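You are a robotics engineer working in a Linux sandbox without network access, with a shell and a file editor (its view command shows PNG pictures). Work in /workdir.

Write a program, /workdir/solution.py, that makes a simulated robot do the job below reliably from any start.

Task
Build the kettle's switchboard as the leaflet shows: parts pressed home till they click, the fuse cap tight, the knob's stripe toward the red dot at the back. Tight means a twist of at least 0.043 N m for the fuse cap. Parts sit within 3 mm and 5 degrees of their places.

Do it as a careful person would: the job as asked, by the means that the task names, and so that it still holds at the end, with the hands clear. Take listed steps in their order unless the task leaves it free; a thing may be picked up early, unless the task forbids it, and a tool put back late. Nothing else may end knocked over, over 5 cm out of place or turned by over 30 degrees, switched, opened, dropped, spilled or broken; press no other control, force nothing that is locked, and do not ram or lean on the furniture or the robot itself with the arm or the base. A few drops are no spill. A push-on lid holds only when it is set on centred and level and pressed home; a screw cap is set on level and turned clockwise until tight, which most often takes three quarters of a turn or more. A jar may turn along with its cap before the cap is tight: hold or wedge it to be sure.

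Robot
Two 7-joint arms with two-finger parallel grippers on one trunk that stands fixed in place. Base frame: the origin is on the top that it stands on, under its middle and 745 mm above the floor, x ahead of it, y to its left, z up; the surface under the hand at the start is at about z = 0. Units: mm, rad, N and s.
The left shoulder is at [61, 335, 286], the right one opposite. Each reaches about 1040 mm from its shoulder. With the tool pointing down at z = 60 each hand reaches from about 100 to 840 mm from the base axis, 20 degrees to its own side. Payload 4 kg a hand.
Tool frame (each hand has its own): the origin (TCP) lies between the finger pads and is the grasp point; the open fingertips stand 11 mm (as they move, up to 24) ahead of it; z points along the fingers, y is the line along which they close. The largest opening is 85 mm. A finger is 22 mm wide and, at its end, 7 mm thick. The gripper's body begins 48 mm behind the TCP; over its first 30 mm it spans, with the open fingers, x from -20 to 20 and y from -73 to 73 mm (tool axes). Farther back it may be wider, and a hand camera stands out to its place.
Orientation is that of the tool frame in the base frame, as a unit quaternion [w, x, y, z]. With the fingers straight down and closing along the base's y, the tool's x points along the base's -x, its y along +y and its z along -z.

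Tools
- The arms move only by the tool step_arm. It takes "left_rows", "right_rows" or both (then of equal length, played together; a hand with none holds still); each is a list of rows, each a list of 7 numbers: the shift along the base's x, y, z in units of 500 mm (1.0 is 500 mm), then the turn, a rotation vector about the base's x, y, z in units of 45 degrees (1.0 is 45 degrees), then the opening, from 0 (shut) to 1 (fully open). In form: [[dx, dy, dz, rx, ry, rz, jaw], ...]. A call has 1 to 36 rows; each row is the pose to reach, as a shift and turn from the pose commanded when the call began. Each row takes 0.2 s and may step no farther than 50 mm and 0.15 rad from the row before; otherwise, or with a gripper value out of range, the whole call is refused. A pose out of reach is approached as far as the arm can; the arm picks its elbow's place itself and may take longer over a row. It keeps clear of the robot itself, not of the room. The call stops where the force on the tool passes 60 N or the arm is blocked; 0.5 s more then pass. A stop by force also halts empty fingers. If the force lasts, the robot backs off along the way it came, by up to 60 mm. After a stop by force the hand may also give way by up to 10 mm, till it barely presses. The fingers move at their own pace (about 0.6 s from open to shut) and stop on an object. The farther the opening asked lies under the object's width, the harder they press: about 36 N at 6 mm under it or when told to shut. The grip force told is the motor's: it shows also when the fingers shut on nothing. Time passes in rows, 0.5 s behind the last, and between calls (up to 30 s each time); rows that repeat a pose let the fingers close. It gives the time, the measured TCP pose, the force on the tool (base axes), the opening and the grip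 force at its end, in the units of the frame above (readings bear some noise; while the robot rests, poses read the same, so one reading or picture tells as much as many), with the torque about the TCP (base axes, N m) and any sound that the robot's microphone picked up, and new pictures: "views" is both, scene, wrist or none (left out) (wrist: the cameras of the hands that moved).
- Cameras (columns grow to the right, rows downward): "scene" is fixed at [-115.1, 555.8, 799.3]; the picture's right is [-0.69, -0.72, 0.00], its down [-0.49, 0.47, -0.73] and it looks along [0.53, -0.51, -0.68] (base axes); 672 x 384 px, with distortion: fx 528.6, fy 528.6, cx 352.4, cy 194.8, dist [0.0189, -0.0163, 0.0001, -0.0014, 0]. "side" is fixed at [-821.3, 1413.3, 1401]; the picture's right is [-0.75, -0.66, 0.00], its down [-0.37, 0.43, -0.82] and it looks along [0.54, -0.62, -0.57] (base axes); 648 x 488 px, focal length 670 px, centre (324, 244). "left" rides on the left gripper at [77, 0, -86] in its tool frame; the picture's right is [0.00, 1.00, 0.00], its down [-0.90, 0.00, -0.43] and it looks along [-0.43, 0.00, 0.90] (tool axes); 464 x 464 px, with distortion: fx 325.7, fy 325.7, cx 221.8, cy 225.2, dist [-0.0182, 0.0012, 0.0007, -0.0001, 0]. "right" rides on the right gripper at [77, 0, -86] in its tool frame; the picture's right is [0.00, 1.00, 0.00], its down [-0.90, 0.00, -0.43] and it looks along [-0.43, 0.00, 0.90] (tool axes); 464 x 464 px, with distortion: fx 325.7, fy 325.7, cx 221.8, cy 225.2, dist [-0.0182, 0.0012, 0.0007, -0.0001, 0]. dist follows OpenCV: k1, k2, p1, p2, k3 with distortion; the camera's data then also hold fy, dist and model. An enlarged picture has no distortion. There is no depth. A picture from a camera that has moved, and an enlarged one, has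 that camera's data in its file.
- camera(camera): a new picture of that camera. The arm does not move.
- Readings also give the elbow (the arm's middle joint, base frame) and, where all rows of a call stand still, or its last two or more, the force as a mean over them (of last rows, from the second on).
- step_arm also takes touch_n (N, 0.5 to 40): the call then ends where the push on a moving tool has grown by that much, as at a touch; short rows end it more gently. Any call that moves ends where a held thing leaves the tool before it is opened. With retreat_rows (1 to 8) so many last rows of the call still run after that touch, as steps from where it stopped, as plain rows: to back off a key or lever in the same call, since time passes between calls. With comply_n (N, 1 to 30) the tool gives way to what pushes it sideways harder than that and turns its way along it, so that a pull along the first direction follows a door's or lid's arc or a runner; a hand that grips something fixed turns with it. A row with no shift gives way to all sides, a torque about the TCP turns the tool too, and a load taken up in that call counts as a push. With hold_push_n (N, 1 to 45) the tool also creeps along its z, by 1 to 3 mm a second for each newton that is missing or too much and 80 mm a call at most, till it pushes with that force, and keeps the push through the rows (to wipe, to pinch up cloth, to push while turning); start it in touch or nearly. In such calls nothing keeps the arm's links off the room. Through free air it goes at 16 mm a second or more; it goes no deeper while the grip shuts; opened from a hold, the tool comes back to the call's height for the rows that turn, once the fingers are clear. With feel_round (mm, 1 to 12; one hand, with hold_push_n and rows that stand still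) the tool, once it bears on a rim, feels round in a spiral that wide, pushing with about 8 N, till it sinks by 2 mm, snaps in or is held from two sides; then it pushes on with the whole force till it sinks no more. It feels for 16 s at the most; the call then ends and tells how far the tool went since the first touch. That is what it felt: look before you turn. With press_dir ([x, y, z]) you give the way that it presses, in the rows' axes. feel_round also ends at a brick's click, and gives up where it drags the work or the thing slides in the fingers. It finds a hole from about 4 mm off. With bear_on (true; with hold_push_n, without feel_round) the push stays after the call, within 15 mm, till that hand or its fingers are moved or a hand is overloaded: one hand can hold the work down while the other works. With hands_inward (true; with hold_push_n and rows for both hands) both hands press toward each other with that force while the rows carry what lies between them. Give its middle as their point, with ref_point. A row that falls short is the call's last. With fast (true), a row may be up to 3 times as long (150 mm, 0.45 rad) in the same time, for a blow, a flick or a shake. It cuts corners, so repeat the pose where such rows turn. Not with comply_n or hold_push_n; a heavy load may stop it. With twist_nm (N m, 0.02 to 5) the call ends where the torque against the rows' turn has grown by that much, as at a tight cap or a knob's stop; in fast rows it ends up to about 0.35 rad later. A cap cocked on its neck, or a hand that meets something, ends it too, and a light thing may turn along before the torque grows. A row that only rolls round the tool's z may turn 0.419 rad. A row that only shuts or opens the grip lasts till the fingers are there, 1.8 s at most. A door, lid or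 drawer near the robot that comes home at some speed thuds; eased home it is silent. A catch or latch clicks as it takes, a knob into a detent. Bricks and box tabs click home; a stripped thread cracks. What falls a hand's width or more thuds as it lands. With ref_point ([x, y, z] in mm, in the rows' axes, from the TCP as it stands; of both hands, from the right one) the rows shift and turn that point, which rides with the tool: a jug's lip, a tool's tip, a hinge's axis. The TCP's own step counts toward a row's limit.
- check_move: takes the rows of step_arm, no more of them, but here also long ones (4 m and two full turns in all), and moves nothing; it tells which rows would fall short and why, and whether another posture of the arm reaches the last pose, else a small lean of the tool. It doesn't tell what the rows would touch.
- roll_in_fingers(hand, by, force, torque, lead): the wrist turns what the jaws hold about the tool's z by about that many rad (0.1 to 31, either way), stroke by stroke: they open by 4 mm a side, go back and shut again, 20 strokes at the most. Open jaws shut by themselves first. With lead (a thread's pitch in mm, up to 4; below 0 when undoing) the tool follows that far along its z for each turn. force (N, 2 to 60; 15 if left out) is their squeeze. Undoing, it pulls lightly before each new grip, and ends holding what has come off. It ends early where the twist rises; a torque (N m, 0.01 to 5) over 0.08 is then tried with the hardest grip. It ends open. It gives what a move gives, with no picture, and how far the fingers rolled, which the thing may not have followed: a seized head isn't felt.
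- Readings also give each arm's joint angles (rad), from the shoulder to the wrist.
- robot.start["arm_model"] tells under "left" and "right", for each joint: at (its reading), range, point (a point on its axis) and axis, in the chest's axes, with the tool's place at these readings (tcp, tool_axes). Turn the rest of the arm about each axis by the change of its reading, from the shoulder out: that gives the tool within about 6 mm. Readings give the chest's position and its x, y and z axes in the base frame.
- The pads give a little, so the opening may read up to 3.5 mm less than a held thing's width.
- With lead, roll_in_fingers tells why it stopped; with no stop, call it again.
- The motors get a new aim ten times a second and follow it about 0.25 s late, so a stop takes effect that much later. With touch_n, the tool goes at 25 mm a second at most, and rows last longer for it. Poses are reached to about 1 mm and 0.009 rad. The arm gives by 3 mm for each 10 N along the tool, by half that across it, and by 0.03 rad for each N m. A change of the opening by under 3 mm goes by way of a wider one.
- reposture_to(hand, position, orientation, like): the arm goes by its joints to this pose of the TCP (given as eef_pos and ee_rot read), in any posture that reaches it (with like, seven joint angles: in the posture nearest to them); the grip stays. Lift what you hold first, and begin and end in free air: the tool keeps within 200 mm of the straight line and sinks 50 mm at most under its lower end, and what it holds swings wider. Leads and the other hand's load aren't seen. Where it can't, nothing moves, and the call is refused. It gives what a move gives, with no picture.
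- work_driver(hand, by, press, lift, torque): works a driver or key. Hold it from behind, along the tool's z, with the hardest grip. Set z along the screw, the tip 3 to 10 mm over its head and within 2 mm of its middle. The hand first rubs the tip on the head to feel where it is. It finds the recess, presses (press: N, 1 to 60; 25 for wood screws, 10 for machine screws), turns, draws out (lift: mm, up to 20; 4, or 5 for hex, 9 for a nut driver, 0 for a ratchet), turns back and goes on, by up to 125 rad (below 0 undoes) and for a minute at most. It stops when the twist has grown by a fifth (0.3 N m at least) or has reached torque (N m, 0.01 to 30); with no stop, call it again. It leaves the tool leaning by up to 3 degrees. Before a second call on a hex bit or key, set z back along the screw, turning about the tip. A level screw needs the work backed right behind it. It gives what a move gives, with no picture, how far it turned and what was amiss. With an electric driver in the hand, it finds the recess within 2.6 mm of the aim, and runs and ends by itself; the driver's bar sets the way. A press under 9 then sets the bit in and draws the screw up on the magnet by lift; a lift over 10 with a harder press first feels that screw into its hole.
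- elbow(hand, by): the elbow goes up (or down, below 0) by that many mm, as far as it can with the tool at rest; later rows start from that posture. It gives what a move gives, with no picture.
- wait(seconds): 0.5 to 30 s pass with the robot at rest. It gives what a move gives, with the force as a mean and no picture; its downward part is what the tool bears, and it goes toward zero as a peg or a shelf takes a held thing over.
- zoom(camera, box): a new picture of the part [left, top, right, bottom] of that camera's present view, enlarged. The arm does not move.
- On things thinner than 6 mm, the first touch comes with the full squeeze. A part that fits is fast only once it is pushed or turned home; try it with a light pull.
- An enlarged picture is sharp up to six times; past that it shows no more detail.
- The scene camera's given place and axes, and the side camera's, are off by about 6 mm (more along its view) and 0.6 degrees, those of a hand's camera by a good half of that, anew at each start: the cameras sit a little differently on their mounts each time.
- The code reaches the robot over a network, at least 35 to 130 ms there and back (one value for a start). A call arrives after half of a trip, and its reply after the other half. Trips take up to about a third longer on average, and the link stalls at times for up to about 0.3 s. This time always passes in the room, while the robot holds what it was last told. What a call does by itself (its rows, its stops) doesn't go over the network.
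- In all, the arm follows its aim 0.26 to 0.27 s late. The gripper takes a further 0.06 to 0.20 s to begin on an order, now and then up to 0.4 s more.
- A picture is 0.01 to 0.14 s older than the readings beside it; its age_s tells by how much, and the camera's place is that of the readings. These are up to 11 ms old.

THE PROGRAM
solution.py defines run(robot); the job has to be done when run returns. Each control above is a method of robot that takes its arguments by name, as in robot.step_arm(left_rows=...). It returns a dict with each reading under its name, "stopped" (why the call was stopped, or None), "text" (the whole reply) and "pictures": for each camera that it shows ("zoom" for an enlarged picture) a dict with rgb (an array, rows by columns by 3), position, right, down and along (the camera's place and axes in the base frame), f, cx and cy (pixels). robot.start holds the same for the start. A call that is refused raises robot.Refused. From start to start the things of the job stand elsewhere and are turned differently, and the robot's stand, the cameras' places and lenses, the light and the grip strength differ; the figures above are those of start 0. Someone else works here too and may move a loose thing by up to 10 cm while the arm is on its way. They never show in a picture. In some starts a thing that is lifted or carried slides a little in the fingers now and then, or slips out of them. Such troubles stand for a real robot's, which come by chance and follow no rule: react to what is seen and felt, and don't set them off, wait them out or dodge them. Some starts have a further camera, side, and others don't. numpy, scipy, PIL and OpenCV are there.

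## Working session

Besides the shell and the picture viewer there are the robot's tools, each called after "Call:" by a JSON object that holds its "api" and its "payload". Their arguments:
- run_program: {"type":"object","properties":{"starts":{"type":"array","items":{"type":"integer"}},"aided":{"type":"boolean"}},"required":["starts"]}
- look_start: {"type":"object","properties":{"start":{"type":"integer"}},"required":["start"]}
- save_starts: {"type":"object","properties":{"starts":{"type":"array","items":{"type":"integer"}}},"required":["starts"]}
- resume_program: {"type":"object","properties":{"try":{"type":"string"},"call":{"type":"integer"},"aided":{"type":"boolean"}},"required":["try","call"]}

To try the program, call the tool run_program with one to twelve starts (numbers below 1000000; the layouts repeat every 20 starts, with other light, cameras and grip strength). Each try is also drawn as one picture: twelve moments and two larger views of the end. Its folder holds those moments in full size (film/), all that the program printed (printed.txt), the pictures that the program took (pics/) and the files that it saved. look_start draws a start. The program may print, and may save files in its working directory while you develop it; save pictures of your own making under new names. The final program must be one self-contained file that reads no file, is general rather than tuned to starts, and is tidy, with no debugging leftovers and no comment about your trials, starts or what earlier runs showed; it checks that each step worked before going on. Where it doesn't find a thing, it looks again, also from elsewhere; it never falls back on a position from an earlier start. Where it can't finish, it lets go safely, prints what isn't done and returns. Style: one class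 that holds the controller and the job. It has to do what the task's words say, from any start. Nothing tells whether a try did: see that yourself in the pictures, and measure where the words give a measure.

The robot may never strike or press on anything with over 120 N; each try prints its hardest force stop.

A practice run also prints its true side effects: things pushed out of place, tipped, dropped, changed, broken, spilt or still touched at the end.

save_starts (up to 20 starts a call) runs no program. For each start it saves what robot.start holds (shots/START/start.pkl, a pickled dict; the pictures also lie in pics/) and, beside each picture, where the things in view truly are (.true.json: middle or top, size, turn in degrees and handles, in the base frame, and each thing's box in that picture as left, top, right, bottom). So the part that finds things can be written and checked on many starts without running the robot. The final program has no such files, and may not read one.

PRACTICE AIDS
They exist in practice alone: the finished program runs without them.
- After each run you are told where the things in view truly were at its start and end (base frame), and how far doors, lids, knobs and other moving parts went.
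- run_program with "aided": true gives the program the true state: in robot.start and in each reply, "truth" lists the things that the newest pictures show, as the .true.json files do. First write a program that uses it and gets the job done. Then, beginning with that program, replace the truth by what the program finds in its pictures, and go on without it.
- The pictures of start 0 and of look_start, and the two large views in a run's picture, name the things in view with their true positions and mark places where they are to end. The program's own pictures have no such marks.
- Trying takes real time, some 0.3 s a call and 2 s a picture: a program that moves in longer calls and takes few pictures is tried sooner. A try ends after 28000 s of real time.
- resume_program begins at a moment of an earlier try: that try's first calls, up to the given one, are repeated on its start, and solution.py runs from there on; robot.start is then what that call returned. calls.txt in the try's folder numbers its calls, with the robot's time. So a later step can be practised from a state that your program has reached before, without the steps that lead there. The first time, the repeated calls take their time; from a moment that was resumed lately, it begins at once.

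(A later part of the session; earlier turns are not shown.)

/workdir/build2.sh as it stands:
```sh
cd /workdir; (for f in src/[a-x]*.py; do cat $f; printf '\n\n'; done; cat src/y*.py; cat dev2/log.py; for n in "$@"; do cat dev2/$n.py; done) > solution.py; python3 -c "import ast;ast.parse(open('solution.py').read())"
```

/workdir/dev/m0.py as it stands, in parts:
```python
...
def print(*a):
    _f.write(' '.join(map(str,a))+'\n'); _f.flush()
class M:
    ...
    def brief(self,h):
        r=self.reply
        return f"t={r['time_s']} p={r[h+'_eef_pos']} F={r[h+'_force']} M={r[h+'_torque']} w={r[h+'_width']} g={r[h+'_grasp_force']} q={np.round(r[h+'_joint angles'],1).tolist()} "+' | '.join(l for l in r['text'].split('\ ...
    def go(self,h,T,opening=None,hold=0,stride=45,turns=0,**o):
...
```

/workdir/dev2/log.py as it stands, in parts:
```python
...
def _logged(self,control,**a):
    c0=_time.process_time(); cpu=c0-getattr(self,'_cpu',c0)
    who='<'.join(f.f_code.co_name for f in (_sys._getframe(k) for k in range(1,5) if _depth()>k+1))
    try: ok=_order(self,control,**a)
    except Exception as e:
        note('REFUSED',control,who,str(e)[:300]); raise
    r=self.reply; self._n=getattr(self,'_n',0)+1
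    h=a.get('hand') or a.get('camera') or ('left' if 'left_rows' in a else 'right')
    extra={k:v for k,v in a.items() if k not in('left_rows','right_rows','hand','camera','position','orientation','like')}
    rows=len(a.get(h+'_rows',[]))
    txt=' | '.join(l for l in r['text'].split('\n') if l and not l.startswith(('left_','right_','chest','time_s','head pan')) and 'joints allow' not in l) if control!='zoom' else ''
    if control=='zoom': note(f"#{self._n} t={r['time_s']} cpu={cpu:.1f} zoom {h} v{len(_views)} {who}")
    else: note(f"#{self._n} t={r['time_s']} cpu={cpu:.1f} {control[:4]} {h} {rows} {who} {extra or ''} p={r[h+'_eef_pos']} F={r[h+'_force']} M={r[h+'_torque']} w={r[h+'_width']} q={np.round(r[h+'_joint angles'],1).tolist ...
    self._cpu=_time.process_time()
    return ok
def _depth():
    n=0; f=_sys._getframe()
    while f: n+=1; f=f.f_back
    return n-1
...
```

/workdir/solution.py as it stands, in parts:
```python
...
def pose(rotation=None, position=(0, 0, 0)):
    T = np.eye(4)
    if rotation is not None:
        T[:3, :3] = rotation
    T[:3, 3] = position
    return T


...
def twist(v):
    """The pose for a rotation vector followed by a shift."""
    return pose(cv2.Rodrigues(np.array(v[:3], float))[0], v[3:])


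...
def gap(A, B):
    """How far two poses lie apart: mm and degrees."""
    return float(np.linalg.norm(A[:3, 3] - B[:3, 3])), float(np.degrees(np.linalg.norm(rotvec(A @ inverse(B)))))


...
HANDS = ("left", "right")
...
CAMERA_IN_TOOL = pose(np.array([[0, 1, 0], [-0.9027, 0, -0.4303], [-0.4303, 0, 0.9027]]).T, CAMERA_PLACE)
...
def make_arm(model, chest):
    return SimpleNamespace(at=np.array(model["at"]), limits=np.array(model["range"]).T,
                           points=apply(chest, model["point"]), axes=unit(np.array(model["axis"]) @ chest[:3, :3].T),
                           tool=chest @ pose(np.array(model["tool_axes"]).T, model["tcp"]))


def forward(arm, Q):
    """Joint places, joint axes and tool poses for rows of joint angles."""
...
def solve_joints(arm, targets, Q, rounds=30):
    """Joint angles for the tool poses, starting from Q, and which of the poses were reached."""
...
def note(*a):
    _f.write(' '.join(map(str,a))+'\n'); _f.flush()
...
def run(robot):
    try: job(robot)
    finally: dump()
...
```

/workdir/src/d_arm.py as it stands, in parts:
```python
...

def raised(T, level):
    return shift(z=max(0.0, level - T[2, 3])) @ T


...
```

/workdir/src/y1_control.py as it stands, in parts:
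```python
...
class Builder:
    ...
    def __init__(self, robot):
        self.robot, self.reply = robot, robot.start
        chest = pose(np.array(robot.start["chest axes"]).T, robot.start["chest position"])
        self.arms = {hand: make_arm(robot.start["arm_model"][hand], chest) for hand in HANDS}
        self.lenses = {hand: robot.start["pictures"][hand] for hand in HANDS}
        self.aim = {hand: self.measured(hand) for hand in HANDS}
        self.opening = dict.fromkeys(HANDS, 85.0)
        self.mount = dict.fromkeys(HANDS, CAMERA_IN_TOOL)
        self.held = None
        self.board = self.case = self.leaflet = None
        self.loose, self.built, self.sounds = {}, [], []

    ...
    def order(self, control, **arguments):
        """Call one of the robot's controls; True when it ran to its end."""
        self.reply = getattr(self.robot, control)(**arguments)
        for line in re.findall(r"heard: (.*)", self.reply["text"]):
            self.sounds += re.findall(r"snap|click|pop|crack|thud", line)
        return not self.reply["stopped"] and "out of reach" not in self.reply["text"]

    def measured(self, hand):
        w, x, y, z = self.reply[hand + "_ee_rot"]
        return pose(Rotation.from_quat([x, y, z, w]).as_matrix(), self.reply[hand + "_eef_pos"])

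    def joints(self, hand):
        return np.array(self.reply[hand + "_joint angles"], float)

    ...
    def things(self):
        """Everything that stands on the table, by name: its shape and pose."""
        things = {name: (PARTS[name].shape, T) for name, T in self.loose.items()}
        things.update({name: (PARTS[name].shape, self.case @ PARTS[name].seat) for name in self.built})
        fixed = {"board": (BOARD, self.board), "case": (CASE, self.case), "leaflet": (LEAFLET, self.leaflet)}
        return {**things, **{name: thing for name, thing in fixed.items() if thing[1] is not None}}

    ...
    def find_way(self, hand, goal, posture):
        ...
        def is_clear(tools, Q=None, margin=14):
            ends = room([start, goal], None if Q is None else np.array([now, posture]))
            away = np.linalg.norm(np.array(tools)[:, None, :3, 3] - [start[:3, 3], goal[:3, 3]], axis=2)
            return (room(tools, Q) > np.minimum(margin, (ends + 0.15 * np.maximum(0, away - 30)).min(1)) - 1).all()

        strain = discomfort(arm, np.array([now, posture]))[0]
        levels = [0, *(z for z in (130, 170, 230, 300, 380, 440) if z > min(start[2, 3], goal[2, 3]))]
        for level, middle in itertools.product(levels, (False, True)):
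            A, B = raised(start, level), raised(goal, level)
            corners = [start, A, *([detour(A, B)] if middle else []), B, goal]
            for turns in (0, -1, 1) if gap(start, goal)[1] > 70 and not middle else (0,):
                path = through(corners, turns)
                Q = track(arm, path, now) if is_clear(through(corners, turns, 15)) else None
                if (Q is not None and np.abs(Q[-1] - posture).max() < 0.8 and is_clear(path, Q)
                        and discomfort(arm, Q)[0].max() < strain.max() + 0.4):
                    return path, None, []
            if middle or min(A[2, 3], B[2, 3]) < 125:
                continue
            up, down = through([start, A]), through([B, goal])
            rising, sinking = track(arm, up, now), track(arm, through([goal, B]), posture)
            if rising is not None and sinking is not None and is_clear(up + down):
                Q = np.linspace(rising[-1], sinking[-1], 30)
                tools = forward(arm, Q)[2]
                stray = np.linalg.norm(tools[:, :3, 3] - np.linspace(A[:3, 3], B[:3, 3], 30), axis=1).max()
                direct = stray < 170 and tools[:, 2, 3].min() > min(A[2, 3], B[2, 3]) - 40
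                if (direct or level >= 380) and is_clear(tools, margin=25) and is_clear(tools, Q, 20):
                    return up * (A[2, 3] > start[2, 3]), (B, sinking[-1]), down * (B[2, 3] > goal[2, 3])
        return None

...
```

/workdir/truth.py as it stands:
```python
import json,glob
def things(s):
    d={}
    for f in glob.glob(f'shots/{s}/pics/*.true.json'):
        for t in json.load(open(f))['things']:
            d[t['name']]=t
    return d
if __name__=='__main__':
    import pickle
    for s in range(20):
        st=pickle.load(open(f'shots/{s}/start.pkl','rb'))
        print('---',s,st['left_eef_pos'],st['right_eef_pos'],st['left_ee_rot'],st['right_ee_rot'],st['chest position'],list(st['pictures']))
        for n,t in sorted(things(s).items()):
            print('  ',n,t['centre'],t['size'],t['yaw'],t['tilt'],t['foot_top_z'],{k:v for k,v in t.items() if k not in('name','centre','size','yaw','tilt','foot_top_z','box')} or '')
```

```bash
cd /workdir && cut -c1-260 runs/017_start22/log.txt; python3 - <<'E'
p='src/y1_control.py'; s=open(p).read()
s=s.replace("return up * (A[2, 3] > start[2, 3]), (B, sinking[-1]), down * (B[2, 3] > goal[2, 3])","return up if level > start[2, 3] else [], (B, sinking[-1]), down if level > goal[2, 3] else []")
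open(p,'w').write(s)
E
cat > mock.py <<'E'
"""Kinematic stand-in for the robot, for checking the program's logic offline."""
import sys,pickle,os
sys.path.insert(0,'/workdir')
import numpy as np
import solution as S
from solution import *
from truth import things
class Refused(Exception): pass
class Mock:
    Refused=Refused
    def __init__(self,s):
        os.chdir('/workdir'); st=pickle.load(open(f'shots/{s}/start.pkl','rb')); self.truth=list(things(s).values()); os.chdir('/tmp')
        self.start=st; st['truth']=self.truth; self.t=0
        chest=pose(np.array(st["chest axes"]).T,st["chest position"])
        self.arms={h:make_arm(st['arm_model'][h],chest) for h in HANDS}
        self.q={h:np.array(st[h+'_joint angles']) for h in HANDS}; self.w={h:85. for h in HANDS}; self.T={}
        for h in HANDS:
            w,x,y,z=st[h+'_ee_rot']; self.T[h]=pose(Rotation.from_quat([x,y,z,w]).as_matrix(),st[h+'_eef_pos'])
        self.swings=0
    def reply(self,text='',stopped=None):
        r=dict(text=text,stopped=stopped,time_s=round(self.t,1))
        for h in HANDS:
            x,y,z,w=Rotation.from_matrix(self.T[h][:3,:3]).as_quat()
            r.update({h+'_eef_pos':self.T[h][:3,3].round(1).tolist(),h+'_ee_rot':[w,x,y,z],h+'_force':[0,0,0],h+'_torque':[0,0,0],h+'_width':round(self.w[h],1),h+'_joint angles':self.q[h].tolist(),h+'_grasp_force':0})
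        return r
    def step_arm(self,left_rows=None,right_rows=None,**o):
        self.t+=0.6
        for h,rows in (('left',left_rows),('right',right_rows)):
            if not rows: continue
            assert 1<=len(rows)<=36
            A=self.T[h]
            for r in rows:
                r=np.array(r); T=pose(twist([*r[3:6]*np.pi/4,0,0,0])[:3,:3]@A[:3,:3],A[:3,3]+r[:3]*500); d,a=gap(T,self.T[h])
                assert d<=50 and np.radians(a)<=.15 and 0<=r[6]<=1,(d,a,r)
                q,ok=solve_joints(self.arms[h],T[None],self.q[h][None],8); self.t+=.2
                if not ok[0]: return self.reply('out of reach')
                self.q[h]=q[0]; self.T[h]=T; self.w[h]=r[6]*85
        return self.reply()
    def reposture_to(self,hand,position,orientation,like):
        w,x,y,z=orientation; self.T[hand]=pose(Rotation.from_quat([x,y,z,w]).as_matrix(),position)
        self.t+=1.5+2*np.abs(self.q[hand]-like).max(); self.q[hand]=np.array(like); self.swings+=1
        return self.reply()
    def zoom(self,camera,box):
        assert min(box)>=0 and max(box)<=464 and box[2]>box[0] and box[3]>box[1],box
        C=self.T[camera]@CAMERA_IN_TOOL; p=self.start['pictures'][camera]; k=464/(box[2]-box[0])
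        return dict(truth=self.truth,pictures=dict(zoom=dict(rgb=np.zeros((464,464,3),np.uint8),position=C[:3,3],right=C[:3,0],down=C[:3,1],along=C[:3,2],f=p['f']*k,cx=(p['cx']-box[0])*k,cy=(p['cy']-box[1])*k)))
if __name__=='__main__':
    import time
    for s in map(int,sys.argv[1:]):
        m=Mock(s); t=time.time(); S._views.clear(); S.note('=== start',s); S.run(m); print(s,'sim',round(m.t),'cpu',round(time.time()-t,1),'swings',m.swings,'views',len(S._views))
E
sh build2.sh d1; cd /tmp; python3 /workdir/mock.py 0 1 2 3 4 5 6 7 8 9 10 11 12 13 14 15 16 17 18 19; grep -c "NO WAY" /tmp/log.txt; grep -v zoom /tmp/log.txt | head -24 | cut -c1-220
```

```text
#1 t=0.9 cpu=0.0 step left 1 <genexpr><_logged<follow<move  p=[474.3, 265.4, 355.8] F=[-0.3, 0.3, -0.3] M=[-0.02, 0.02, -0.01] w=85.2 q=[-0.5, 0.4, -1.0, 1.4, 0.3, 1.5, 2.7] 
#2 t=1.7 cpu=0.0 step right 1 <genexpr><_logged<follow<move  p=[431.7, -158.0, 330.2] F=[0.2, -0.7, -0.3] M=[-0.01, -0.01, -0.01] w=85.3 q=[-0.2, 0.3, -0.8, 1.5, 0.2, 1.4, 2.5] 
#3 t=6.7 cpu=0.3 step right 20 <genexpr><_logged<follow<travel  p=[400.9, -386.7, 321.0] F=[-1.4, -0.5, 0.2] M=[-0.02, -0.01, -0.02] w=85.3 q=[-0.6, -0.2, -0.3, 2.0, -0.2, 0.9, 0.8] 
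#4 t=7.9 cpu=0.0 step right 3 <genexpr><_logged<follow<travel  p=[396.0, -420.2, 319.6] F=[0.3, 0.0, -0.9] M=[0.02, 0.01, 0.0] w=85.3 q=[-0.7, -0.2, -0.3, 2.1, -0.3, 0.9, 0.6] 
#5 cpu=0.0 zoom right v0 visit None None
#6 cpu=0.0 zoom right v1 visit [ 374. -367.   28.] 90
#7 cpu=0.0 zoom right v2 visit [ 335. -297.   27.] 90
#8 cpu=0.0 zoom right v3 visit [ 173. -313.   24.] 90
#9 cpu=0.0 zoom right v4 visit [ 315. -389.   18.] 90
#10 cpu=0.0 zoom right v5 visit [ 326. -450.   30.] 90
#11 t=13.8 cpu=0.2 step left 20 <genexpr><_logged<follow<travel  p=[406.9, 365.3, 324.7] F=[-0.6, -0.1, -0.1] M=[0.01, 0.0, 0.02] w=85.2 q=[-0.9, -0.2, -0.6, 2.0, -0.2, 0.9, 0.8] 
#12 t=15.0 cpu=0.0 step left 3 <genexpr><_logged<follow<travel  p=[396.9, 379.9, 320.1] F=[0.4, 0.0, 0.1] M=[0.01, 0.02, 0.0] w=85.2 q=[-0.9, -0.2, -0.5, 2.1, -0.4, 0.9, 0.6] 
#13 cpu=0.0 zoom left v6 visit None None
#14 cpu=0.0 zoom left v7 visit [433. 198.  26.] 90
#15 cpu=0.0 zoom left v8 visit [643. 144.  16.] 90
#16 cpu=0.0 zoom left v9 visit [303. 139.  27.] 90
#17 cpu=0.0 zoom left v10 visit [380. 285.   8.] 90
real 41
0 sim 41 cpu 5.1 swings 0 views 45
1 sim 41 cpu 4.1 swings 0 views 48
2 sim 41 cpu 4.4 swings 0 views 48
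3 sim 41 cpu 3.8 swings 0 views 45
4 sim 41 cpu 3.9 swings 0 views 45
5 sim 41 cpu 4.5 swings 0 views 50
6 sim 41 cpu 4.6 swings 0 views 45
7 sim 41 cpu 6.0 swings 0 views 48
8 sim 41 cpu 6.3 swings 0 views 42
9 sim 41 cpu 6.8 swings 0 views 49
10 sim 41 cpu 4.9 swings 1 views 43
11 sim 40 cpu 5.5 swings 0 views 44
12 sim 41 cpu 4.9 swings 0 views 44
13 sim 40 cpu 4.5 swings 0 views 49
14 sim 41 cpu 4.2 swings 0 views 46
15 sim 41 cpu 4.3 swings 0 views 46
16 sim 41 cpu 4.6 swings 0 views 48
17 sim 41 cpu 6.3 swings 0 views 43
18 sim 41 cpu 4.9 swings 0 views 50
19 sim 41 cpu 4.9 swings 0 views 48
0
=== start 0
#1 t=0.8 cpu=0.0 step left 1 <genexpr><_logged<follow<move  p=[471.6, 453.3, 330.0] F=[0, 0, 0] M=[0, 0, 0] w=85.0 q=[0.1, 0.3, 0.6, 1.5, -0.2, 1.4, -2.7] 
#2 t=1.6 cpu=0.0 step right 1 <genexpr><_logged<follow<move  p=[376.2, 8.0, 349.7] F=[0, 0, 0] M=[0, 0, 0] w=85.0 q=[0.8, 0.4, -0.0, 1.3, 0.0, 1.5, 2.3] 
#3 t=6.2 cpu=0.4 step right 20 <genexpr><_logged<follow<travel  p=[393.9, -364.2, 323.5] F=[0, 0, 0] M=[0, 0, 0] w=85.0 q=[0.0, -0.2, 0.2, 2.0, -0.0, 0.9, 0.5] 
#4 t=7.4 cpu=0.0 step right 3 <genexpr><_logged<follow<travel  p=[396.6, -420.0, 319.5] F=[0, 0, 0] M=[0, 0, 0] w=85.0 q=[-0.2, -0.2, 0.2, 2.1, -0.2, 0.8, 0.5] 
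#10 t=12.0 cpu=0.4 step left 20 <genexpr><_logged<follow<travel  p=[406.3, 389.6, 320.9] F=[0, 0, 0] M=[0, 0, 0] w=85.0 q=[-0.2, -0.1, 0.0, 2.0, -0.1, 0.9, -0.1] 
#11 t=13.2 cpu=0.0 step left 3 <genexpr><_logged<follow<travel  p=[396.6, 380.0, 319.5] F=[0, 0, 0] M=[0, 0, 0] w=85.0 q=[-0.2, -0.2, 0.1, 2.1, -0.1, 0.8, 0.3] 
#19 t=15.0 cpu=0.1 step right 6 <genexpr><_logged<follow<travel  p=[396.6, -160.0, 319.5] F=[0, 0, 0] M=[0, 0, 0] w=85.0 q=[0.2, -0.1, -0.5, 2.0, 0.3, 0.9, -0.8] 
#27 t=16.8 cpu=0.1 step left 6 <genexpr><_logged<follow<travel  p=[396.6, 120.0, 319.5] F=[0, 0, 0] M=[0, 0, 0] w=85.0 q=[0.3, 0.0, -0.5, 1.9, 0.4, 0.9, -1.0] 
#36 t=18.2 cpu=0.1 step right 4 <genexpr><_logged<follow<travel  p=[223.0, -160.0, 344.0] F=[0, 0, 0] M=[0, 0, 0] w=85.0 q=[0.4, -0.2, -0.3, 1.9, -0.1, 1.4, -0.7] 
#42 t=19.6 cpu=0.1 step left 4 <genexpr><_logged<follow<travel  p=[223.0, 120.0, 344.0] F=[0, 0, 0] M=[0, 0, 0] w=85.0 q=[0.6, -0.1, -0.3, 1.8, -0.0, 1.4, -0.9] 
#46 t=21.4 cpu=0.1 step right 6 <genexpr><_logged<follow<travel  p=[223.0, -420.0, 344.0] F=[0, 0, 0] M=[0, 0, 0] w=85.0 q=[0.2, -0.4, 0.4, 2.0, 0.2, 1.5, 0.2] 
#51 t=23.2 cpu=0.1 step left 6 <genexpr><_logged<follow<travel  p=[223.0, 380.0, 344.0] F=[0, 0, 0] M=[0, 0, 0] w=85.0 q=[0.3, -0.4, 0.4, 2.0, 0.1, 1.5, 0.0] 
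#54 t=26.0 cpu=0.1 step right 11 <genexpr><_logged<follow<travel  p=[363.0, -10.0, 204.0] F=[0, 0, 0] M=[0, 0, 0] w=85.0 q=[0.7, 0.4, -0.1, 1.7, 0.1, 1.0, -0.9] 
#56 t=29.0 cpu=0.1 step right 12 <genexpr><_logged<follow<travel  p=[380.0, -7.0, 184.0] F=[0, 0, 0] M=[0, 0, 0] w=85.0 q=[0.7, 0.5, -0.2, 1.7, 0.1, 1.0, 0.7] 
#58 t=32.0 cpu=0.1 step right 12 <genexpr><_logged<follow<travel  p=[330.0, -450.0, 300.0] F=[0, 0, 0] M=[0, 0, 0] w=85.0 q=[-0.2, -0.0, 0.2, 1.9, 0.0, 1.3, 0.4] 
#59 t=34.6 cpu=0.1 step left 10 <genexpr><_logged<follow<travel  p=[363.0, -10.0, 204.0] F=[0, 0, 0] M=[0, 0, 0] w=85.0 q=[0.8, 0.4, -0.1, 1.6, 0.1, 1.1, -0.9] 
#61 t=37.6 cpu=0.1 step left 12 <genexpr><_logged<follow<travel  p=[380.0, -13.0, 184.0] F=[0, 0, 0] M=[0, 0, 0] w=85.0 q=[0.7, 0.5, -0.2, 1.6, 0.1, 1.0, 0.7] 
#63 t=40.6 cpu=0.1 step left 12 <genexpr><_logged<follow<travel  p=[330.0, 450.0, 300.0] F=[0, 0, 0] M=[0, 0, 0] w=85.0 q=[-0.2, -0.0, 0.2, 1.9, 0.0, 1.3, 0.4] 
real 5
=== start 1
#1 t=0.8 cpu=0.0 step left 1 <genexpr><_logged<follow<move  p=[465.3, 281.1, 330.0] F=[0, 0, 0] M=[0, 0, 0] w=85.0 q=[-0.6, 0.4, -1.1, 1.5, 0.4, 1.5, 2.7] 
#2 t=1.8 cpu=0.0 step right 2 <genexpr><_logged<follow<move  p=[441.4, -128.6, 330.0] F=[0, 0, 0] M=[0, 0, 0] w=85.0 q=[0.2, 0.3, -0.5, 1.4, 0.1, 1.4, 2.5] 
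#3 t=6.4 cpu=0.2 step right 20 <genexpr><_logged<follow<travel  p=[402.4, -382.0, 320.9] F=[0, 0, 0] M=[0, 0, 0] w=85.0 q=[-0.1, -0.2, 0.1, 2.0, -0.1, 0.9, 0.7] 
```

```bash
cd /workdir && cat > /tmp/t.py <<'E'
import sys; sys.path.insert(0,'/workdir')
from solution import *
import solution as S, pickle
np.set_printoptions(precision=2,suppress=True,linewidth=170)
st=pickle.load(open('/workdir/shots/0/start.pkl','rb')); chest=pose(np.array(st["chest axes"]).T,st["chest position"])
arms={h:make_arm(st['arm_model'][h],chest) for h in HANDS}; print(arms['left'].limits)
M=[]
for r in ('007','009','010','011','012'):
    try: M+=pickle.load(open(f'/workdir/runs/{r}_start0/moves.pkl','rb'))
    except Exception as e: print(r,e)
for rounds in (4,5,7):
    E=[]
    for q0,paths,q1,dt in M:
        for h,p in paths.items():
            if np.abs(np.array(q0[h])-q1[h]).max()<.5: continue
            q=np.array(q0[h])
            for T in p: q=solve_joints(arms[h],T[None],q[None],rounds)[0][0]
            P=forward(arms[h],np.array([q,q1[h]]))[0]
            E.append([np.abs(q-q1[h]).max(),np.linalg.norm(P[0,3]-P[1,3])])
    E=np.array(E); print(rounds,len(E),np.percentile(E,[50,75,90,100],axis=0).T)
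E
cd /tmp && python3 t.py
```

```text
[[-3.05 -2.2  -3.05  0.03 -3.05 -2.04 -3.05]
 [ 3.05  2.2   3.05  2.53  3.05  2.04  3.05]]
007 [Errno 2] No such file or directory: '/workdir/runs/007_start0/moves.pkl'
4 33 [[  0.3    0.35   0.43   2.14]
 [ 33.45  38.01  47.72 286.05]]
5 33 [[  0.26   0.31   0.34   2.14]
 [ 28.89  33.34  35.21 285.92]]
7 33 [[  0.26   0.29   0.5    2.14]
 [ 28.04  32.21  49.67 285.38]]
```

```bash
cd /workdir && python3 - <<'E'
p='src/y1_control.py'; s=open(p).read()
s=s.replace("np.abs(Q[-1] - posture).max() < 0.8 and is_clear(path, Q)","alike(arm, Q[-1], posture) and is_clear(path, Q)")
open(p,'w').write(s)
p='src/d_arm.py'; s=open(p).read()
s=s.replace('''def raised(''','''def alike(arm, first, second):
    """Whether two postures hold the elbow and the wrist in much the same way."""
    elbows = forward(arm, np.array([first, second]))[0][:, 3]
    return np.linalg.norm(elbows[0] - elbows[1]) < 160 and np.abs(first - second)[4:].max() < 1.2


def raised(''',1)
open(p,'w').write(s)
p='dev2/log.py'; s=open(p).read()
s=s.replace("who='<'.join(f.f_code.co_name for f in (_sys._getframe(k) for k in range(1,5) if _depth()>k+1))","""f=_sys._getframe(1); names=[]
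    while f and len(names)<6: names.append(f.f_code.co_name); f=f.f_back
    who='<'.join([n for n in names if n not in('follow','move','<genexpr>','<module>','run')][:2])""")
open(p,'w').write(s)
E
sh build2.sh d1; cd /tmp; python3 /workdir/mock.py 2 10
```

```text
2 sim 41 cpu 5.6 swings 0 views 48
10 sim 41 cpu 7.1 swings 1 views 43
```

Call:
{"api": "run_program", "payload": {"starts": [22,27,28,30,31,32,33,34,35,37,39,24], "aided": true}}

```text
start 22: the program ran to its end; ended at 58 s after 66 calls; force stops 0; side effects: none; picture: runs/018_start22/film.png
truly, at the start (base frame, mm): fuse middle [435.0, 200.0, 27.0], turned -90.0 degrees; fuse holder middle [258.0, 219.0, 28.0], turned -5.0 degrees; pilot lamp middle [374.0, -367.0, 26.0], turned 36.0 degrees; red switch middle [335.0, -295.0, 26.0], turned -72.0 degrees; three-pin socket middle [642.0, 141.0, 16.0], turned -100.0 degrees; white switch middle [299.0, 141.0, 26.0], turned -179.0 degrees; two-pin socket middle [531.0, 74.0, 16.0], turned 51.0 degrees; timer unit middle [169.0, -316.0, 26.0], turned -122.0 degrees; cover frame middle [255.0, -110.0, 24.0], turned -90.0 degrees; fuse cap middle [377.0, 285.0, 10.0], turned -1.0 degrees; timer knob middle [319.0, -387.0, 18.0], turned -117.0 degrees; night light middle [333.0, -449.0, 34.0], turned 95.0 degrees; leaflet middle [606.0, -200.0, 133.0], turned -91.0 degrees; switchboard case middle [380.0, -110.0, 34.0], turned -90.0 degrees; green work board middle [340.0, -110.0, 14.0], turned -90.0 degrees
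truly, at the end (base frame, mm): fuse middle [435.0, 200.0, 27.0], turned -90.0 degrees; fuse holder middle [258.0, 219.0, 28.0], turned -5.0 degrees; pilot lamp middle [374.0, -367.0, 26.0], turned 36.0 degrees; red switch middle [335.0, -295.0, 26.0], turned -72.0 degrees; three-pin socket middle [642.0, 141.0, 16.0], turned -100.0 degrees; white switch middle [299.0, 141.0, 26.0], turned -179.0 degrees; two-pin socket middle [531.0, 74.0, 16.0], turned 51.0 degrees; timer unit middle [169.0, -316.0, 26.0], turned -122.0 degrees; cover frame middle [255.0, -110.0, 24.0], turned -90.0 degrees; fuse cap middle [377.0, 285.0, 10.0], turned -1.0 degrees; timer knob middle [319.0, -387.0, 18.0], turned -117.0 degrees; night light middle [333.0, -449.0, 34.0], turned 95.0 degrees; leaflet middle [606.0, -200.0, 133.0], turned -91.0 degrees; switchboard case middle [380.0, -110.0, 34.0], turned -90.0 degrees; green work board middle [340.0, -110.0, 14.0], turned -90.0 degrees

start 27: the program ran to its end; ended at 59 s after 65 calls; force stops 0; side effects: none; picture: runs/018_start27/film.png
truly, at the start (base frame, mm): fuse middle [435.0, 350.0, 27.0], turned -90.0 degrees; fuse holder middle [400.0, 361.0, 28.0], turned -179.0 degrees; pilot lamp middle [336.0, -294.0, 26.0], turned -65.0 degrees; red switch middle [378.0, -222.0, 26.0], turned -167.0 degrees; three-pin socket middle [158.0, 106.0, 16.0], turned -57.0 degrees; white switch middle [168.0, 229.0, 17.0], turned -31.0 degrees; two-pin socket middle [576.0, 300.0, 16.0], turned 174.0 degrees; timer unit middle [303.0, -142.0, 30.0], turned 151.0 degrees; cover frame middle [255.0, 40.0, 24.0], turned -90.0 degrees; fuse cap middle [261.0, 304.0, 20.0], turned 144.0 degrees; timer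 knob middle [272.0, -328.0, 18.0], turned -157.0 degrees; night light middle [401.0, -365.0, 25.0], turned 173.0 degrees; switchboard case middle [380.0, 40.0, 34.0], turned -90.0 degrees; green work board middle [340.0, 40.0, 14.0], turned -90.0 degrees; leaflet middle [608.0, -65.0, 133.0], turned -91.0 degrees
truly, at the end (base frame, mm): fuse middle [435.0, 350.0, 27.0], turned -90.0 degrees; fuse holder middle [400.0, 361.0, 28.0], turned -179.0 degrees; pilot lamp middle [336.0, -294.0, 26.0], turned -65.0 degrees; red switch middle [378.0, -222.0, 26.0], turned -167.0 degrees; three-pin socket middle [158.0, 106.0, 16.0], turned -57.0 degrees; white switch middle [168.0, 229.0, 17.0], turned -31.0 degrees; two-pin socket middle [576.0, 300.0, 16.0], turned 174.0 degrees; timer unit middle [303.0, -142.0, 30.0], turned 151.0 degrees; cover frame middle [255.0, 40.0, 24.0], turned -90.0 degrees; fuse cap middle [261.0, 304.0, 20.0], turned 144.0 degrees; timer knob middle [272.0, -328.0, 18.0], turned -157.0 degrees; night light middle [401.0, -365.0, 25.0], turned 173.0 degrees

start 28: the program ran to its end; ended at 57 s after 62 calls; force stops 0; side effects: none; picture: runs/018_start28/film.png
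truly, at the start (base frame, mm): fuse middle [435.0, 200.0, 27.0], turned -90.0 degrees; fuse holder middle [259.0, 151.0, 28.0], turned 2.0 degrees; pilot lamp middle [432.0, -508.0, 17.0], turned -152.0 degrees; red switch middle [357.0, -285.0, 26.0], turned 17.0 degrees; three-pin socket middle [528.0, 108.0, 16.0], turned -25.0 degrees; white switch middle [266.0, 75.0, 26.0], turned 165.0 degrees; two-pin socket middle [414.0, 255.0, 25.0], turned -91.0 degrees; timer unit middle [326.0, -432.0, 30.0], turned -142.0 degrees; cover frame middle [255.0, -110.0, 24.0], turned -90.0 degrees; fuse cap middle [292.0, 284.0, 11.0], turned 55.0 degrees; timer knob middle [415.0, -350.0, 18.0], turned -144.0 degrees; night light middle [134.0, -360.0, 23.0], turned 175.0 degrees; leaflet middle [609.0, -241.0, 133.0], turned -89.0 degrees; switchboard case middle [380.0, -110.0, 34.0], turned -90.0 degrees; green work board middle [340.0, -110.0, 14.0], turned -90.0 degrees
truly, at the end (base frame, mm): fuse middle [435.0, 200.0, 27.0], turned -90.0 degrees; fuse holder middle [259.0, 151.0, 28.0], turned 2.0 degrees; pilot lamp middle [432.0, -508.0, 17.0], turned -152.0 degrees; red switch middle [357.0, -285.0, 26.0], turned 17.0 degrees; three-pin socket middle [528.0, 108.0, 16.0], turned -25.0 degrees; white switch middle [266.0, 75.0, 26.0], turned 165.0 degrees; two-pin socket middle [414.0, 255.0, 25.0], turned -91.0 degrees; timer unit middle [326.0, -432.0, 30.0], turned -142.0 degrees; cover frame middle [255.0, -110.0, 24.0], turned -90.0 degrees; fuse cap middle [292.0, 284.0, 11.0], turned 55.0 degrees; timer knob middle [415.0, -350.0, 18.0], turned -144.0 degrees; night light middle [134.0, -360.0, 23.0], turned 175.0 degrees; leaflet middle [609.0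, -241.0, 133.0], turned -89.0 degrees; switchboard case middle [380.0, -110.0, 34.0], turned -90.0 degrees; green work board middle [340.0, -110.0, 14.0], turned -90.0 degrees

start 30: the program ran to its end; ended at 58 s after 61 calls; force stops 0; side effects: none; picture: runs/018_start30/film.png
truly, at the start (base frame, mm): fuse middle [385.0, 250.0, 27.0], turned -90.0 degrees; fuse holder middle [512.0, 69.0, 19.0], turned 79.0 degrees; pilot lamp middle [113.0, 3.0, 17.0], turned 161.0 degrees; red switch middle [363.0, -241.0, 26.0], turned -117.0 degrees; three-pin socket middle [50.0, 208.0, 16.0], turned -37.0 degrees; white switch middle [223.0, 179.0, 26.0], turned -14.0 degrees; two-pin socket middle [414.0, 321.0, 22.0], turned -54.0 degrees; timer unit middle [120.0, -108.0, 26.0], turned -46.0 degrees; cover frame middle [205.0, -60.0, 24.0], turned -90.0 degrees; fuse cap middle [309.0, 276.0, 20.0], turned -84.0 degrees; timer knob middle [350.0, -323.0, 18.0], turned 37.0 degrees; night light middle [466.0, -504.0, 23.0], turned 128.0 degrees; leaflet middle [558.0, -167.0, 133.0], turned -88.0 degrees; switchboard case middle [330.0, -60.0, 34.0], turned -90.0 degrees; green work board middle [290.0, -60.0, 14.0], turned -90.0 degrees
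truly, at the end (base frame, mm): fuse middle [385.0, 250.0, 27.0], turned -90.0 degrees; fuse holder middle [512.0, 69.0, 19.0], turned 79.0 degrees; pilot lamp middle [113.0, 3.0, 17.0], turned 161.0 degrees; red switch middle [363.0, -241.0, 26.0], turned -117.0 degrees; three-pin socket middle [50.0, 208.0, 16.0], turned -37.0 degrees; white switch middle [223.0, 179.0, 26.0], turned -14.0 degrees; two-pin socket middle [414.0, 321.0, 22.0], turned -54.0 degrees; timer unit middle [120.0, -108.0, 26.0], turned -46.0 degrees; cover frame middle [205.0, -60.0, 24.0], turned -90.0 degrees; fuse cap middle [309.0, 276.0, 20.0], turned -84.0 degrees; timer knob middle [350.0, -323.0, 18.0], turned 37.0 degrees; night light middle [466.0, -504.0, 23.0], turned 128.0 degrees; leaflet middle [558.0, -167.0, 133.0], turned -88.0 degrees

start 31: the program ran to its end; ended at 57 s after 63 calls; force stops 0; side effects: none; picture: runs/018_start31/film.png
truly, at the start (base frame, mm): fuse middle [385.0, 350.0, 27.0], turned -90.0 degrees; fuse holder middle [99.0, 65.0, 19.0], turned 76.0 degrees; pilot lamp middle [115.0, -133.0, 11.0], turned 31.0 degrees; red switch middle [266.0, -134.0, 26.0], turned 89.0 degrees; three-pin socket middle [306.0, 267.0, 25.0], turned 58.0 degrees; white switch middle [109.0, 197.0, 11.0], turned 0.0 degrees; two-pin socket middle [382.0, 438.0, 16.0], turned -140.0 degrees; timer unit middle [56.0, -220.0, 21.0], turned 179.0 degrees; cover frame middle [205.0, 40.0, 24.0], turned -90.0 degrees; fuse cap middle [302.0, 407.0, 20.0], turned 113.0 degrees; timer knob middle [226.0, -323.0, 18.0], turned -70.0 degrees; night light middle [416.0, -168.0, 34.0], turned 133.0 degrees; switchboard case middle [330.0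, 40.0, 34.0], turned -90.0 degrees; leaflet middle [560.0, -60.0, 133.0], turned -90.0 degrees; green work board middle [290.0, 40.0, 14.0], turned -90.0 degrees
truly, at the end (base frame, mm): fuse middle [385.0, 350.0, 27.0], turned -90.0 degrees; fuse holder middle [99.0, 65.0, 19.0], turned 76.0 degrees; pilot lamp middle [115.0, -133.0, 11.0], turned 31.0 degrees; red switch middle [266.0, -134.0, 26.0], turned 89.0 degrees; three-pin socket middle [306.0, 267.0, 25.0], turned 58.0 degrees; white switch middle [109.0, 197.0, 11.0], turned 0.0 degrees; two-pin socket middle [382.0, 438.0, 16.0], turned -140.0 degrees; timer unit middle [56.0, -220.0, 21.0], turned 179.0 degrees; cover frame middle [205.0, 40.0, 24.0], turned -90.0 degrees; fuse cap middle [302.0, 407.0, 20.0], turned 113.0 degrees; timer knob middle [226.0, -323.0, 18.0], turned -70.0 degrees; night light middle [416.0, -168.0, 34.0], turned 133.0 degrees

start 32: the program ran to its end; ended at 56 s after 62 calls; force stops 0; side effects: none; picture: runs/018_start32/film.png
truly, at the start (base frame, mm): fuse middle [435.0, 250.0, 27.0], turned -90.0 degrees; fuse holder middle [235.0, 195.0, 28.0], turned -176.0 degrees; pilot lamp middle [470.0, -4.0, 26.0], turned -123.0 degrees; red switch middle [405.0, -234.0, 26.0], turned 173.0 degrees; three-pin socket middle [261.0, 334.0, 20.0], turned 135.0 degrees; white switch middle [325.0, 141.0, 26.0], turned 25.0 degrees; two-pin socket middle [175.0, 284.0, 21.0], turned -176.0 degrees; timer unit middle [413.0, -479.0, 21.0], turned -54.0 degrees; cover frame middle [255.0, -60.0, 24.0], turned -90.0 degrees; fuse cap middle [371.0, 360.0, 11.0], turned 59.0 degrees; timer knob middle [450.0, -284.0, 18.0], turned -87.0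 degrees; night light middle [323.0, -500.0, 23.0], turned 133.0 degrees; switchboard case middle [380.0, -60.0, 34.0], turned -90.0 degrees; green work board middle [340.0, -60.0, 14.0], turned -90.0 degrees; leaflet middle [617.0, -161.0, 133.0], turned -90.0 degrees
truly, at the end (base frame, mm): fuse middle [435.0, 250.0, 27.0], turned -90.0 degrees; fuse holder middle [235.0, 195.0, 28.0], turned -176.0 degrees; pilot lamp middle [470.0, -4.0, 26.0], turned -123.0 degrees; red switch middle [405.0, -234.0, 26.0], turned 173.0 degrees; three-pin socket middle [261.0, 334.0, 20.0], turned 135.0 degrees; white switch middle [325.0, 141.0, 26.0], turned 25.0 degrees; two-pin socket middle [175.0, 284.0, 21.0], turned -176.0 degrees; timer unit middle [413.0, -479.0, 21.0], turned -54.0 degrees; cover frame middle [255.0, -60.0, 24.0], turned -90.0 degrees; fuse cap middle [371.0, 360.0, 11.0], turned 59.0 degrees; timer knob middle [450.0, -284.0, 18.0], turned -87.0 degrees; night light middle [323.0, -500.0, 23.0], turned 133.0 degrees

start 33: the program ran to its end; ended at 58 s after 67 calls; force stops 0; side effects: none; picture: runs/018_start33/film.png
truly, at the start (base frame, mm): fuse middle [385.0, 350.0, 27.0], turned -90.0 degrees; fuse holder middle [92.0, 117.0, 19.0], turned 125.0 degrees; pilot lamp middle [150.0, -172.0, 26.0], turned -18.0 degrees; red switch middle [370.0, -143.0, 26.0], turned 158.0 degrees; three-pin socket middle [512.0, 257.0, 16.0], turned 139.0 degrees; white switch middle [159.0, 252.0, 26.0], turned 58.0 degrees; two-pin socket middle [310.0, 404.0, 25.0], turned -2.0 degrees; timer unit middle [347.0, -225.0, 30.0], turned 81.0 degrees; cover frame middle [205.0, 40.0, 24.0], turned -90.0 degrees;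 fuse cap middle [368.0, 397.0, 20.0], turned -13.0 degrees; timer knob middle [300.0, -164.0, 18.0], turned 8.0 degrees; night light middle [212.0, -114.0, 34.0], turned 175.0 degrees; switchboard case middle [330.0, 40.0, 34.0], turned -90.0 degrees; leaflet middle [563.0, -33.0, 133.0], turned -89.0 degrees; green work board middle [290.0, 40.0, 14.0], turned -90.0 degrees
truly, at the end (base frame, mm): fuse middle [385.0, 350.0, 27.0], turned -90.0 degrees; fuse holder middle [92.0, 117.0, 19.0], turned 125.0 degrees; pilot lamp middle [150.0, -172.0, 26.0], turned -18.0 degrees; red switch middle [370.0, -143.0, 26.0], turned 158.0 degrees; three-pin socket middle [512.0, 257.0, 16.0], turned 139.0 degrees; white switch middle [159.0, 252.0, 26.0], turned 58.0 degrees; two-pin socket middle [310.0, 404.0, 25.0], turned -2.0 degrees; timer unit middle [347.0, -225.0, 30.0], turned 81.0 degrees; cover frame middle [205.0, 40.0, 24.0], turned -90.0 degrees; fuse cap middle [368.0, 397.0, 20.0], turned -13.0 degrees; timer knob middle [300.0, -164.0, 18.0], turned 8.0 degrees; night light middle [212.0, -114.0, 34.0], turned 175.0 degrees

start 34: the program ran to its end; ended at 59 s after 64 calls; force stops 0; side effects: none; picture: runs/018_start34/film.png
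truly, at the start (base frame, mm): fuse middle [435.0, 300.0, 27.0], turned -90.0 degrees; fuse holder middle [618.0, 157.0, 19.0], turned -148.0 degrees; pilot lamp middle [393.0, -427.0, 17.0], turned 149.0 degrees; red switch middle [407.0, -264.0, 26.0], turned 95.0 degrees; three-pin socket middle [336.0, 223.0, 25.0], turned 35.0 degrees; white switch middle [290.0, 159.0, 26.0], turned 6.0 degrees; two-pin socket middle [512.0, 156.0, 20.0], turned -104.0 degrees; timer unit middle [168.0, -273.0, 21.0], turned -84.0 degrees; cover frame middle [255.0, -10.0, 24.0], turned -90.0 degrees; fuse cap middle [400.0, 289.0, 20.0], turned -115.0 degrees; timer knob middle [337.0, -332.0, 18.0], turned 20.0 degrees; night light middle [241.0, -217.0, 34.0], turned 44.0 degrees; switchboard case middle [380.0, -10.0, 34.0], turned -90.0 degrees; green work board middle [340.0, -10.0, 14.0], turned -90.0 degrees; leaflet middle [610.0, -113.0, 133.0], turned -92.0 degrees
truly, at the end (base frame, mm): fuse middle [435.0, 300.0, 27.0], turned -90.0 degrees; fuse holder middle [618.0, 157.0, 19.0], turned -148.0 degrees; pilot lamp middle [393.0, -427.0, 17.0], turned 149.0 degrees; red switch middle [407.0, -264.0, 26.0], turned 95.0 degrees; three-pin socket middle [336.0, 223.0, 25.0], turned 35.0 degrees; white switch middle [290.0, 159.0, 26.0], turned 6.0 degrees; two-pin socket middle [512.0, 156.0, 20.0], turned -104.0 degrees; timer unit middle [168.0, -273.0, 21.0], turned -84.0 degrees; cover frame middle [255.0, -10.0, 24.0], turned -90.0 degrees; fuse cap middle [400.0, 289.0, 20.0], turned -115.0 degrees; timer knob middle [337.0, -332.0, 18.0], turned 20.0 degrees; night light middle [241.0, -217.0, 34.0], turned 44.0 degrees

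start 35: the program ran to its end; ended at 51 s after 64 calls; force stops 0; side effects: none; picture: runs/018_start35/film.png
truly, at the start (base frame, mm): fuse middle [435.0, 300.0, 27.0], turned -90.0 degrees; fuse holder middle [145.0, 56.0, 11.0], turned -5.0 degrees; pilot lamp middle [58.0, -84.0, 17.0], turned -114.0 degrees; red switch middle [372.0, -248.0, 26.0], turned -54.0 degrees; three-pin socket middle [234.0, 331.0, 25.0], turned 109.0 degrees; white switch middle [227.0, 188.0, 26.0], turned -132.0 degrees; two-pin socket middle [191.0, 256.0, 25.0], turned 36.0 degrees; timer unit middle [365.0, -312.0, 30.0], turned 97.0 degrees; cover frame middle [255.0, -10.0, 24.0], turned -90.0 degrees; fuse cap middle [313.0, 306.0, 20.0], turned -172.0 degrees; timer knob middle [415.0, -392.0, 13.0], turned -79.0 degrees; night light middle [475.0, -228.0, 34.0], turned -30.0 degrees; leaflet middle [610.0, -110.0, 133.0], turned -90.0 degrees; switchboard case middle [380.0, -10.0, 34.0], turned -90.0 degrees; green work board middle [340.0, -10.0, 14.0], turned -90.0 degrees
truly, at the end (base frame, mm): fuse middle [435.0, 300.0, 27.0], turned -90.0 degrees; fuse holder middle [145.0, 56.0, 11.0], turned -5.0 degrees; pilot lamp middle [58.0, -84.0, 17.0], turned -114.0 degrees; red switch middle [372.0, -248.0, 26.0], turned -54.0 degrees; three-pin socket middle [234.0, 331.0, 25.0], turned 109.0 degrees; white switch middle [227.0, 188.0, 26.0], turned -132.0 degrees; two-pin socket middle [191.0, 256.0, 25.0], turned 36.0 degrees; timer unit middle [365.0, -312.0, 30.0], turned 97.0 degrees; cover frame middle [255.0, -10.0, 24.0], turned -90.0 degrees; fuse cap middle [313.0, 306.0, 20.0], turned -172.0 degrees; timer knob middle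 [415.0, -392.0, 13.0], turned -79.0 degrees; night light middle [475.0, -228.0, 34.0], turned -30.0 degrees

start 37: the program ran to its end; ended at 63 s after 64 calls; force stops 0; side effects: none; picture: runs/018_start37/film.png
truly, at the start (base frame, mm): fuse middle [385.0, 150.0, 27.0], turned -90.0 degrees; fuse holder middle [592.0, 126.0, 19.0], turned -59.0 degrees; pilot lamp middle [242.0, -372.0, 26.0], turned -54.0 degrees; red switch middle [308.0, -454.0, 26.0], turned 31.0 degrees; three-pin socket middle [244.0, 220.0, 22.0], turned -127.0 degrees; white switch middle [170.0, 53.0, 26.0], turned 47.0 degrees; two-pin socket middle [231.0, 116.0, 25.0], turned 60.0 degrees; timer unit middle [114.0, -474.0, 25.0], turned 130.0 degrees; cover frame middle [205.0, -160.0, 24.0], turned -90.0 degrees; fuse cap middle [364.0, 71.0, 20.0], turned 146.0 degrees; night light middle [397.0, -369.0, 34.0], turned -92.0 degrees; leaflet middle [560.0, -280.0, 133.0], turned -88.0 degrees; switchboard case middle [330.0, -160.0, 34.0], turned -90.0 degrees; green work board middle [290.0, -160.0, 14.0], turned -90.0 degrees
truly, at the end (base frame, mm): fuse middle [385.0, 150.0, 27.0], turned -90.0 degrees; fuse holder middle [592.0, 126.0, 19.0], turned -59.0 degrees; pilot lamp middle [242.0, -372.0, 26.0], turned -54.0 degrees; red switch middle [308.0, -454.0, 26.0], turned 31.0 degrees; three-pin socket middle [244.0, 220.0, 22.0], turned -127.0 degrees; white switch middle [170.0, 53.0, 26.0], turned 47.0 degrees; two-pin socket middle [231.0, 116.0, 25.0], turned 60.0 degrees; timer unit middle [114.0, -474.0, 25.0], turned 130.0 degrees; cover frame middle [205.0, -160.0, 24.0], turned -90.0 degrees; fuse cap middle [364.0,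 71.0, 20.0], turned 146.0 degrees; timer knob middle [263.0, -559.0, 9.0], turned 90.0 degrees; night light middle [397.0, -369.0, 34.0], turned -92.0 degrees; leaflet middle [560.0, -280.0, 133.0], turned -88.0 degrees; switchboard case middle [330.0, -160.0, 34.0], turned -90.0 degrees; green work board middle [290.0, -160.0, 14.0], turned -90.0 degrees; steeping pan middle [245.0, 770.0, 25.0], turned -90.0 degrees

start 39: the program ran to its end; ended at 57 s after 66 calls; force stops 0; side effects: none; picture: runs/018_start39/film.png
truly, at the start (base frame, mm): fuse middle [385.0, 250.0, 27.0], turned -90.0 degrees; fuse holder middle [153.0, 354.0, 11.0], turned -64.0 degrees; pilot lamp middle [108.0, -8.0, 11.0], turned 165.0 degrees; red switch middle [306.0, -313.0, 26.0], turned 93.0 degrees; three-pin socket middle [462.0, 268.0, 20.0], turned 129.0 degrees; white switch middle [157.0, 175.0, 26.0], turned 105.0 degrees; two-pin socket middle [199.0, 247.0, 25.0], turned -25.0 degrees; timer unit middle [326.0, -460.0, 21.0], turned 142.0 degrees; cover frame middle [205.0, -60.0, 24.0], turned -90.0 degrees; fuse cap middle [365.0, 307.0, 20.0], turned -55.0 degrees; timer knob middle [322.0, -358.0, 18.0], turned 59.0 degrees; night light middle [196.0, -441.0, 25.0], turned -174.0 degrees; switchboard case middle [330.0, -60.0, 34.0], turned -90.0 degrees; green work board middle [290.0, -60.0, 14.0], turned -90.0 degrees; leaflet middle [560.0, -160.0, 133.0], turned -90.0 degrees
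truly, at the end (base frame, mm): fuse middle [385.0, 250.0, 27.0], turned -90.0 degrees; fuse holder middle [153.0, 354.0, 11.0], turned -64.0 degrees; pilot lamp middle [108.0, -8.0, 11.0], turned 165.0 degrees; red switch middle [306.0, -313.0, 26.0], turned 93.0 degrees; three-pin socket middle [462.0, 268.0, 20.0], turned 129.0 degrees; white switch middle [157.0, 175.0, 26.0], turned 105.0 degrees; two-pin socket middle [199.0, 247.0, 25.0], turned -25.0 degrees; timer unit middle [326.0, -460.0, 21.0], turned 142.0 degrees; cover frame middle [205.0, -60.0, 24.0], turned -90.0 degrees; fuse cap middle [365.0, 307.0, 20.0], turned -55.0 degrees; timer knob middle [322.0, -358.0, 18.0], turned 59.0 degrees; night light middle [196.0, -441.0, 25.0], turned -174.0 degrees; leaflet middle [560.0, -160.0, 133.0], turned -90.0 degrees

start 24: the program ran to its end; ended at 57 s after 63 calls; force stops 0; side effects: none; picture: runs/018_start24/film.png
truly, at the start (base frame, mm): fuse middle [435.0, 200.0, 27.0], turned -90.0 degrees; fuse holder middle [326.0, 275.0, 19.0], turned 93.0 degrees; pilot lamp middle [339.0, -375.0, 26.0], turned -16.0 degrees; red switch middle [345.0, -310.0, 26.0], turned -90.0 degrees; three-pin socket middle [127.0, -16.0, 16.0], turned -42.0 degrees; white switch middle [322.0, 89.0, 26.0], turned 115.0 degrees; two-pin socket middle [262.0, 278.0, 20.0], turned -102.0 degrees; timer unit middle [310.0, -468.0, 30.0], turned -47.0 degrees; cover frame middle [255.0, -110.0, 24.0], turned -90.0 degrees; fuse cap middle [381.0, 174.0, 20.0], turned 100.0 degrees; timer knob middle [390.0, -403.0, 18.0], turned -111.0 degrees; night light middle [432.0, -327.0, 34.0], turned -141.0 degrees; leaflet middle [611.0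, -132.0, 133.0], turned -90.0 degrees; switchboard case middle [380.0, -110.0, 34.0], turned -90.0 degrees; green work board middle [340.0, -110.0, 14.0], turned -90.0 degrees
truly, at the end (base frame, mm): fuse middle [435.0, 200.0, 27.0], turned -90.0 degrees; fuse holder middle [326.0, 275.0, 19.0], turned 93.0 degrees; pilot lamp middle [339.0, -375.0, 26.0], turned -16.0 degrees; red switch middle [345.0, -310.0, 26.0], turned -90.0 degrees; three-pin socket middle [127.0, -16.0, 16.0], turned -42.0 degrees; white switch middle [322.0, 89.0, 26.0], turned 115.0 degrees; two-pin socket middle [262.0, 278.0, 20.0], turned -102.0 degrees; timer unit middle [310.0, -468.0, 30.0], turned -47.0 degrees; cover frame middle [255.0, -110.0, 24.0], turned -90.0 degrees; fuse cap middle [381.0, 174.0, 20.0], turned 100.0 degrees; timer knob middle [390.0, -403.0, 18.0], turned -111.0 degrees; night light middle [432.0, -327.0, 34.0], turned -141.0 degrees; switchboard case middle [380.0, -110.0, 34.0], turned -90.0 degrees; green work board middle [340.0, -110.0, 14.0], turned -90.0 degrees
```

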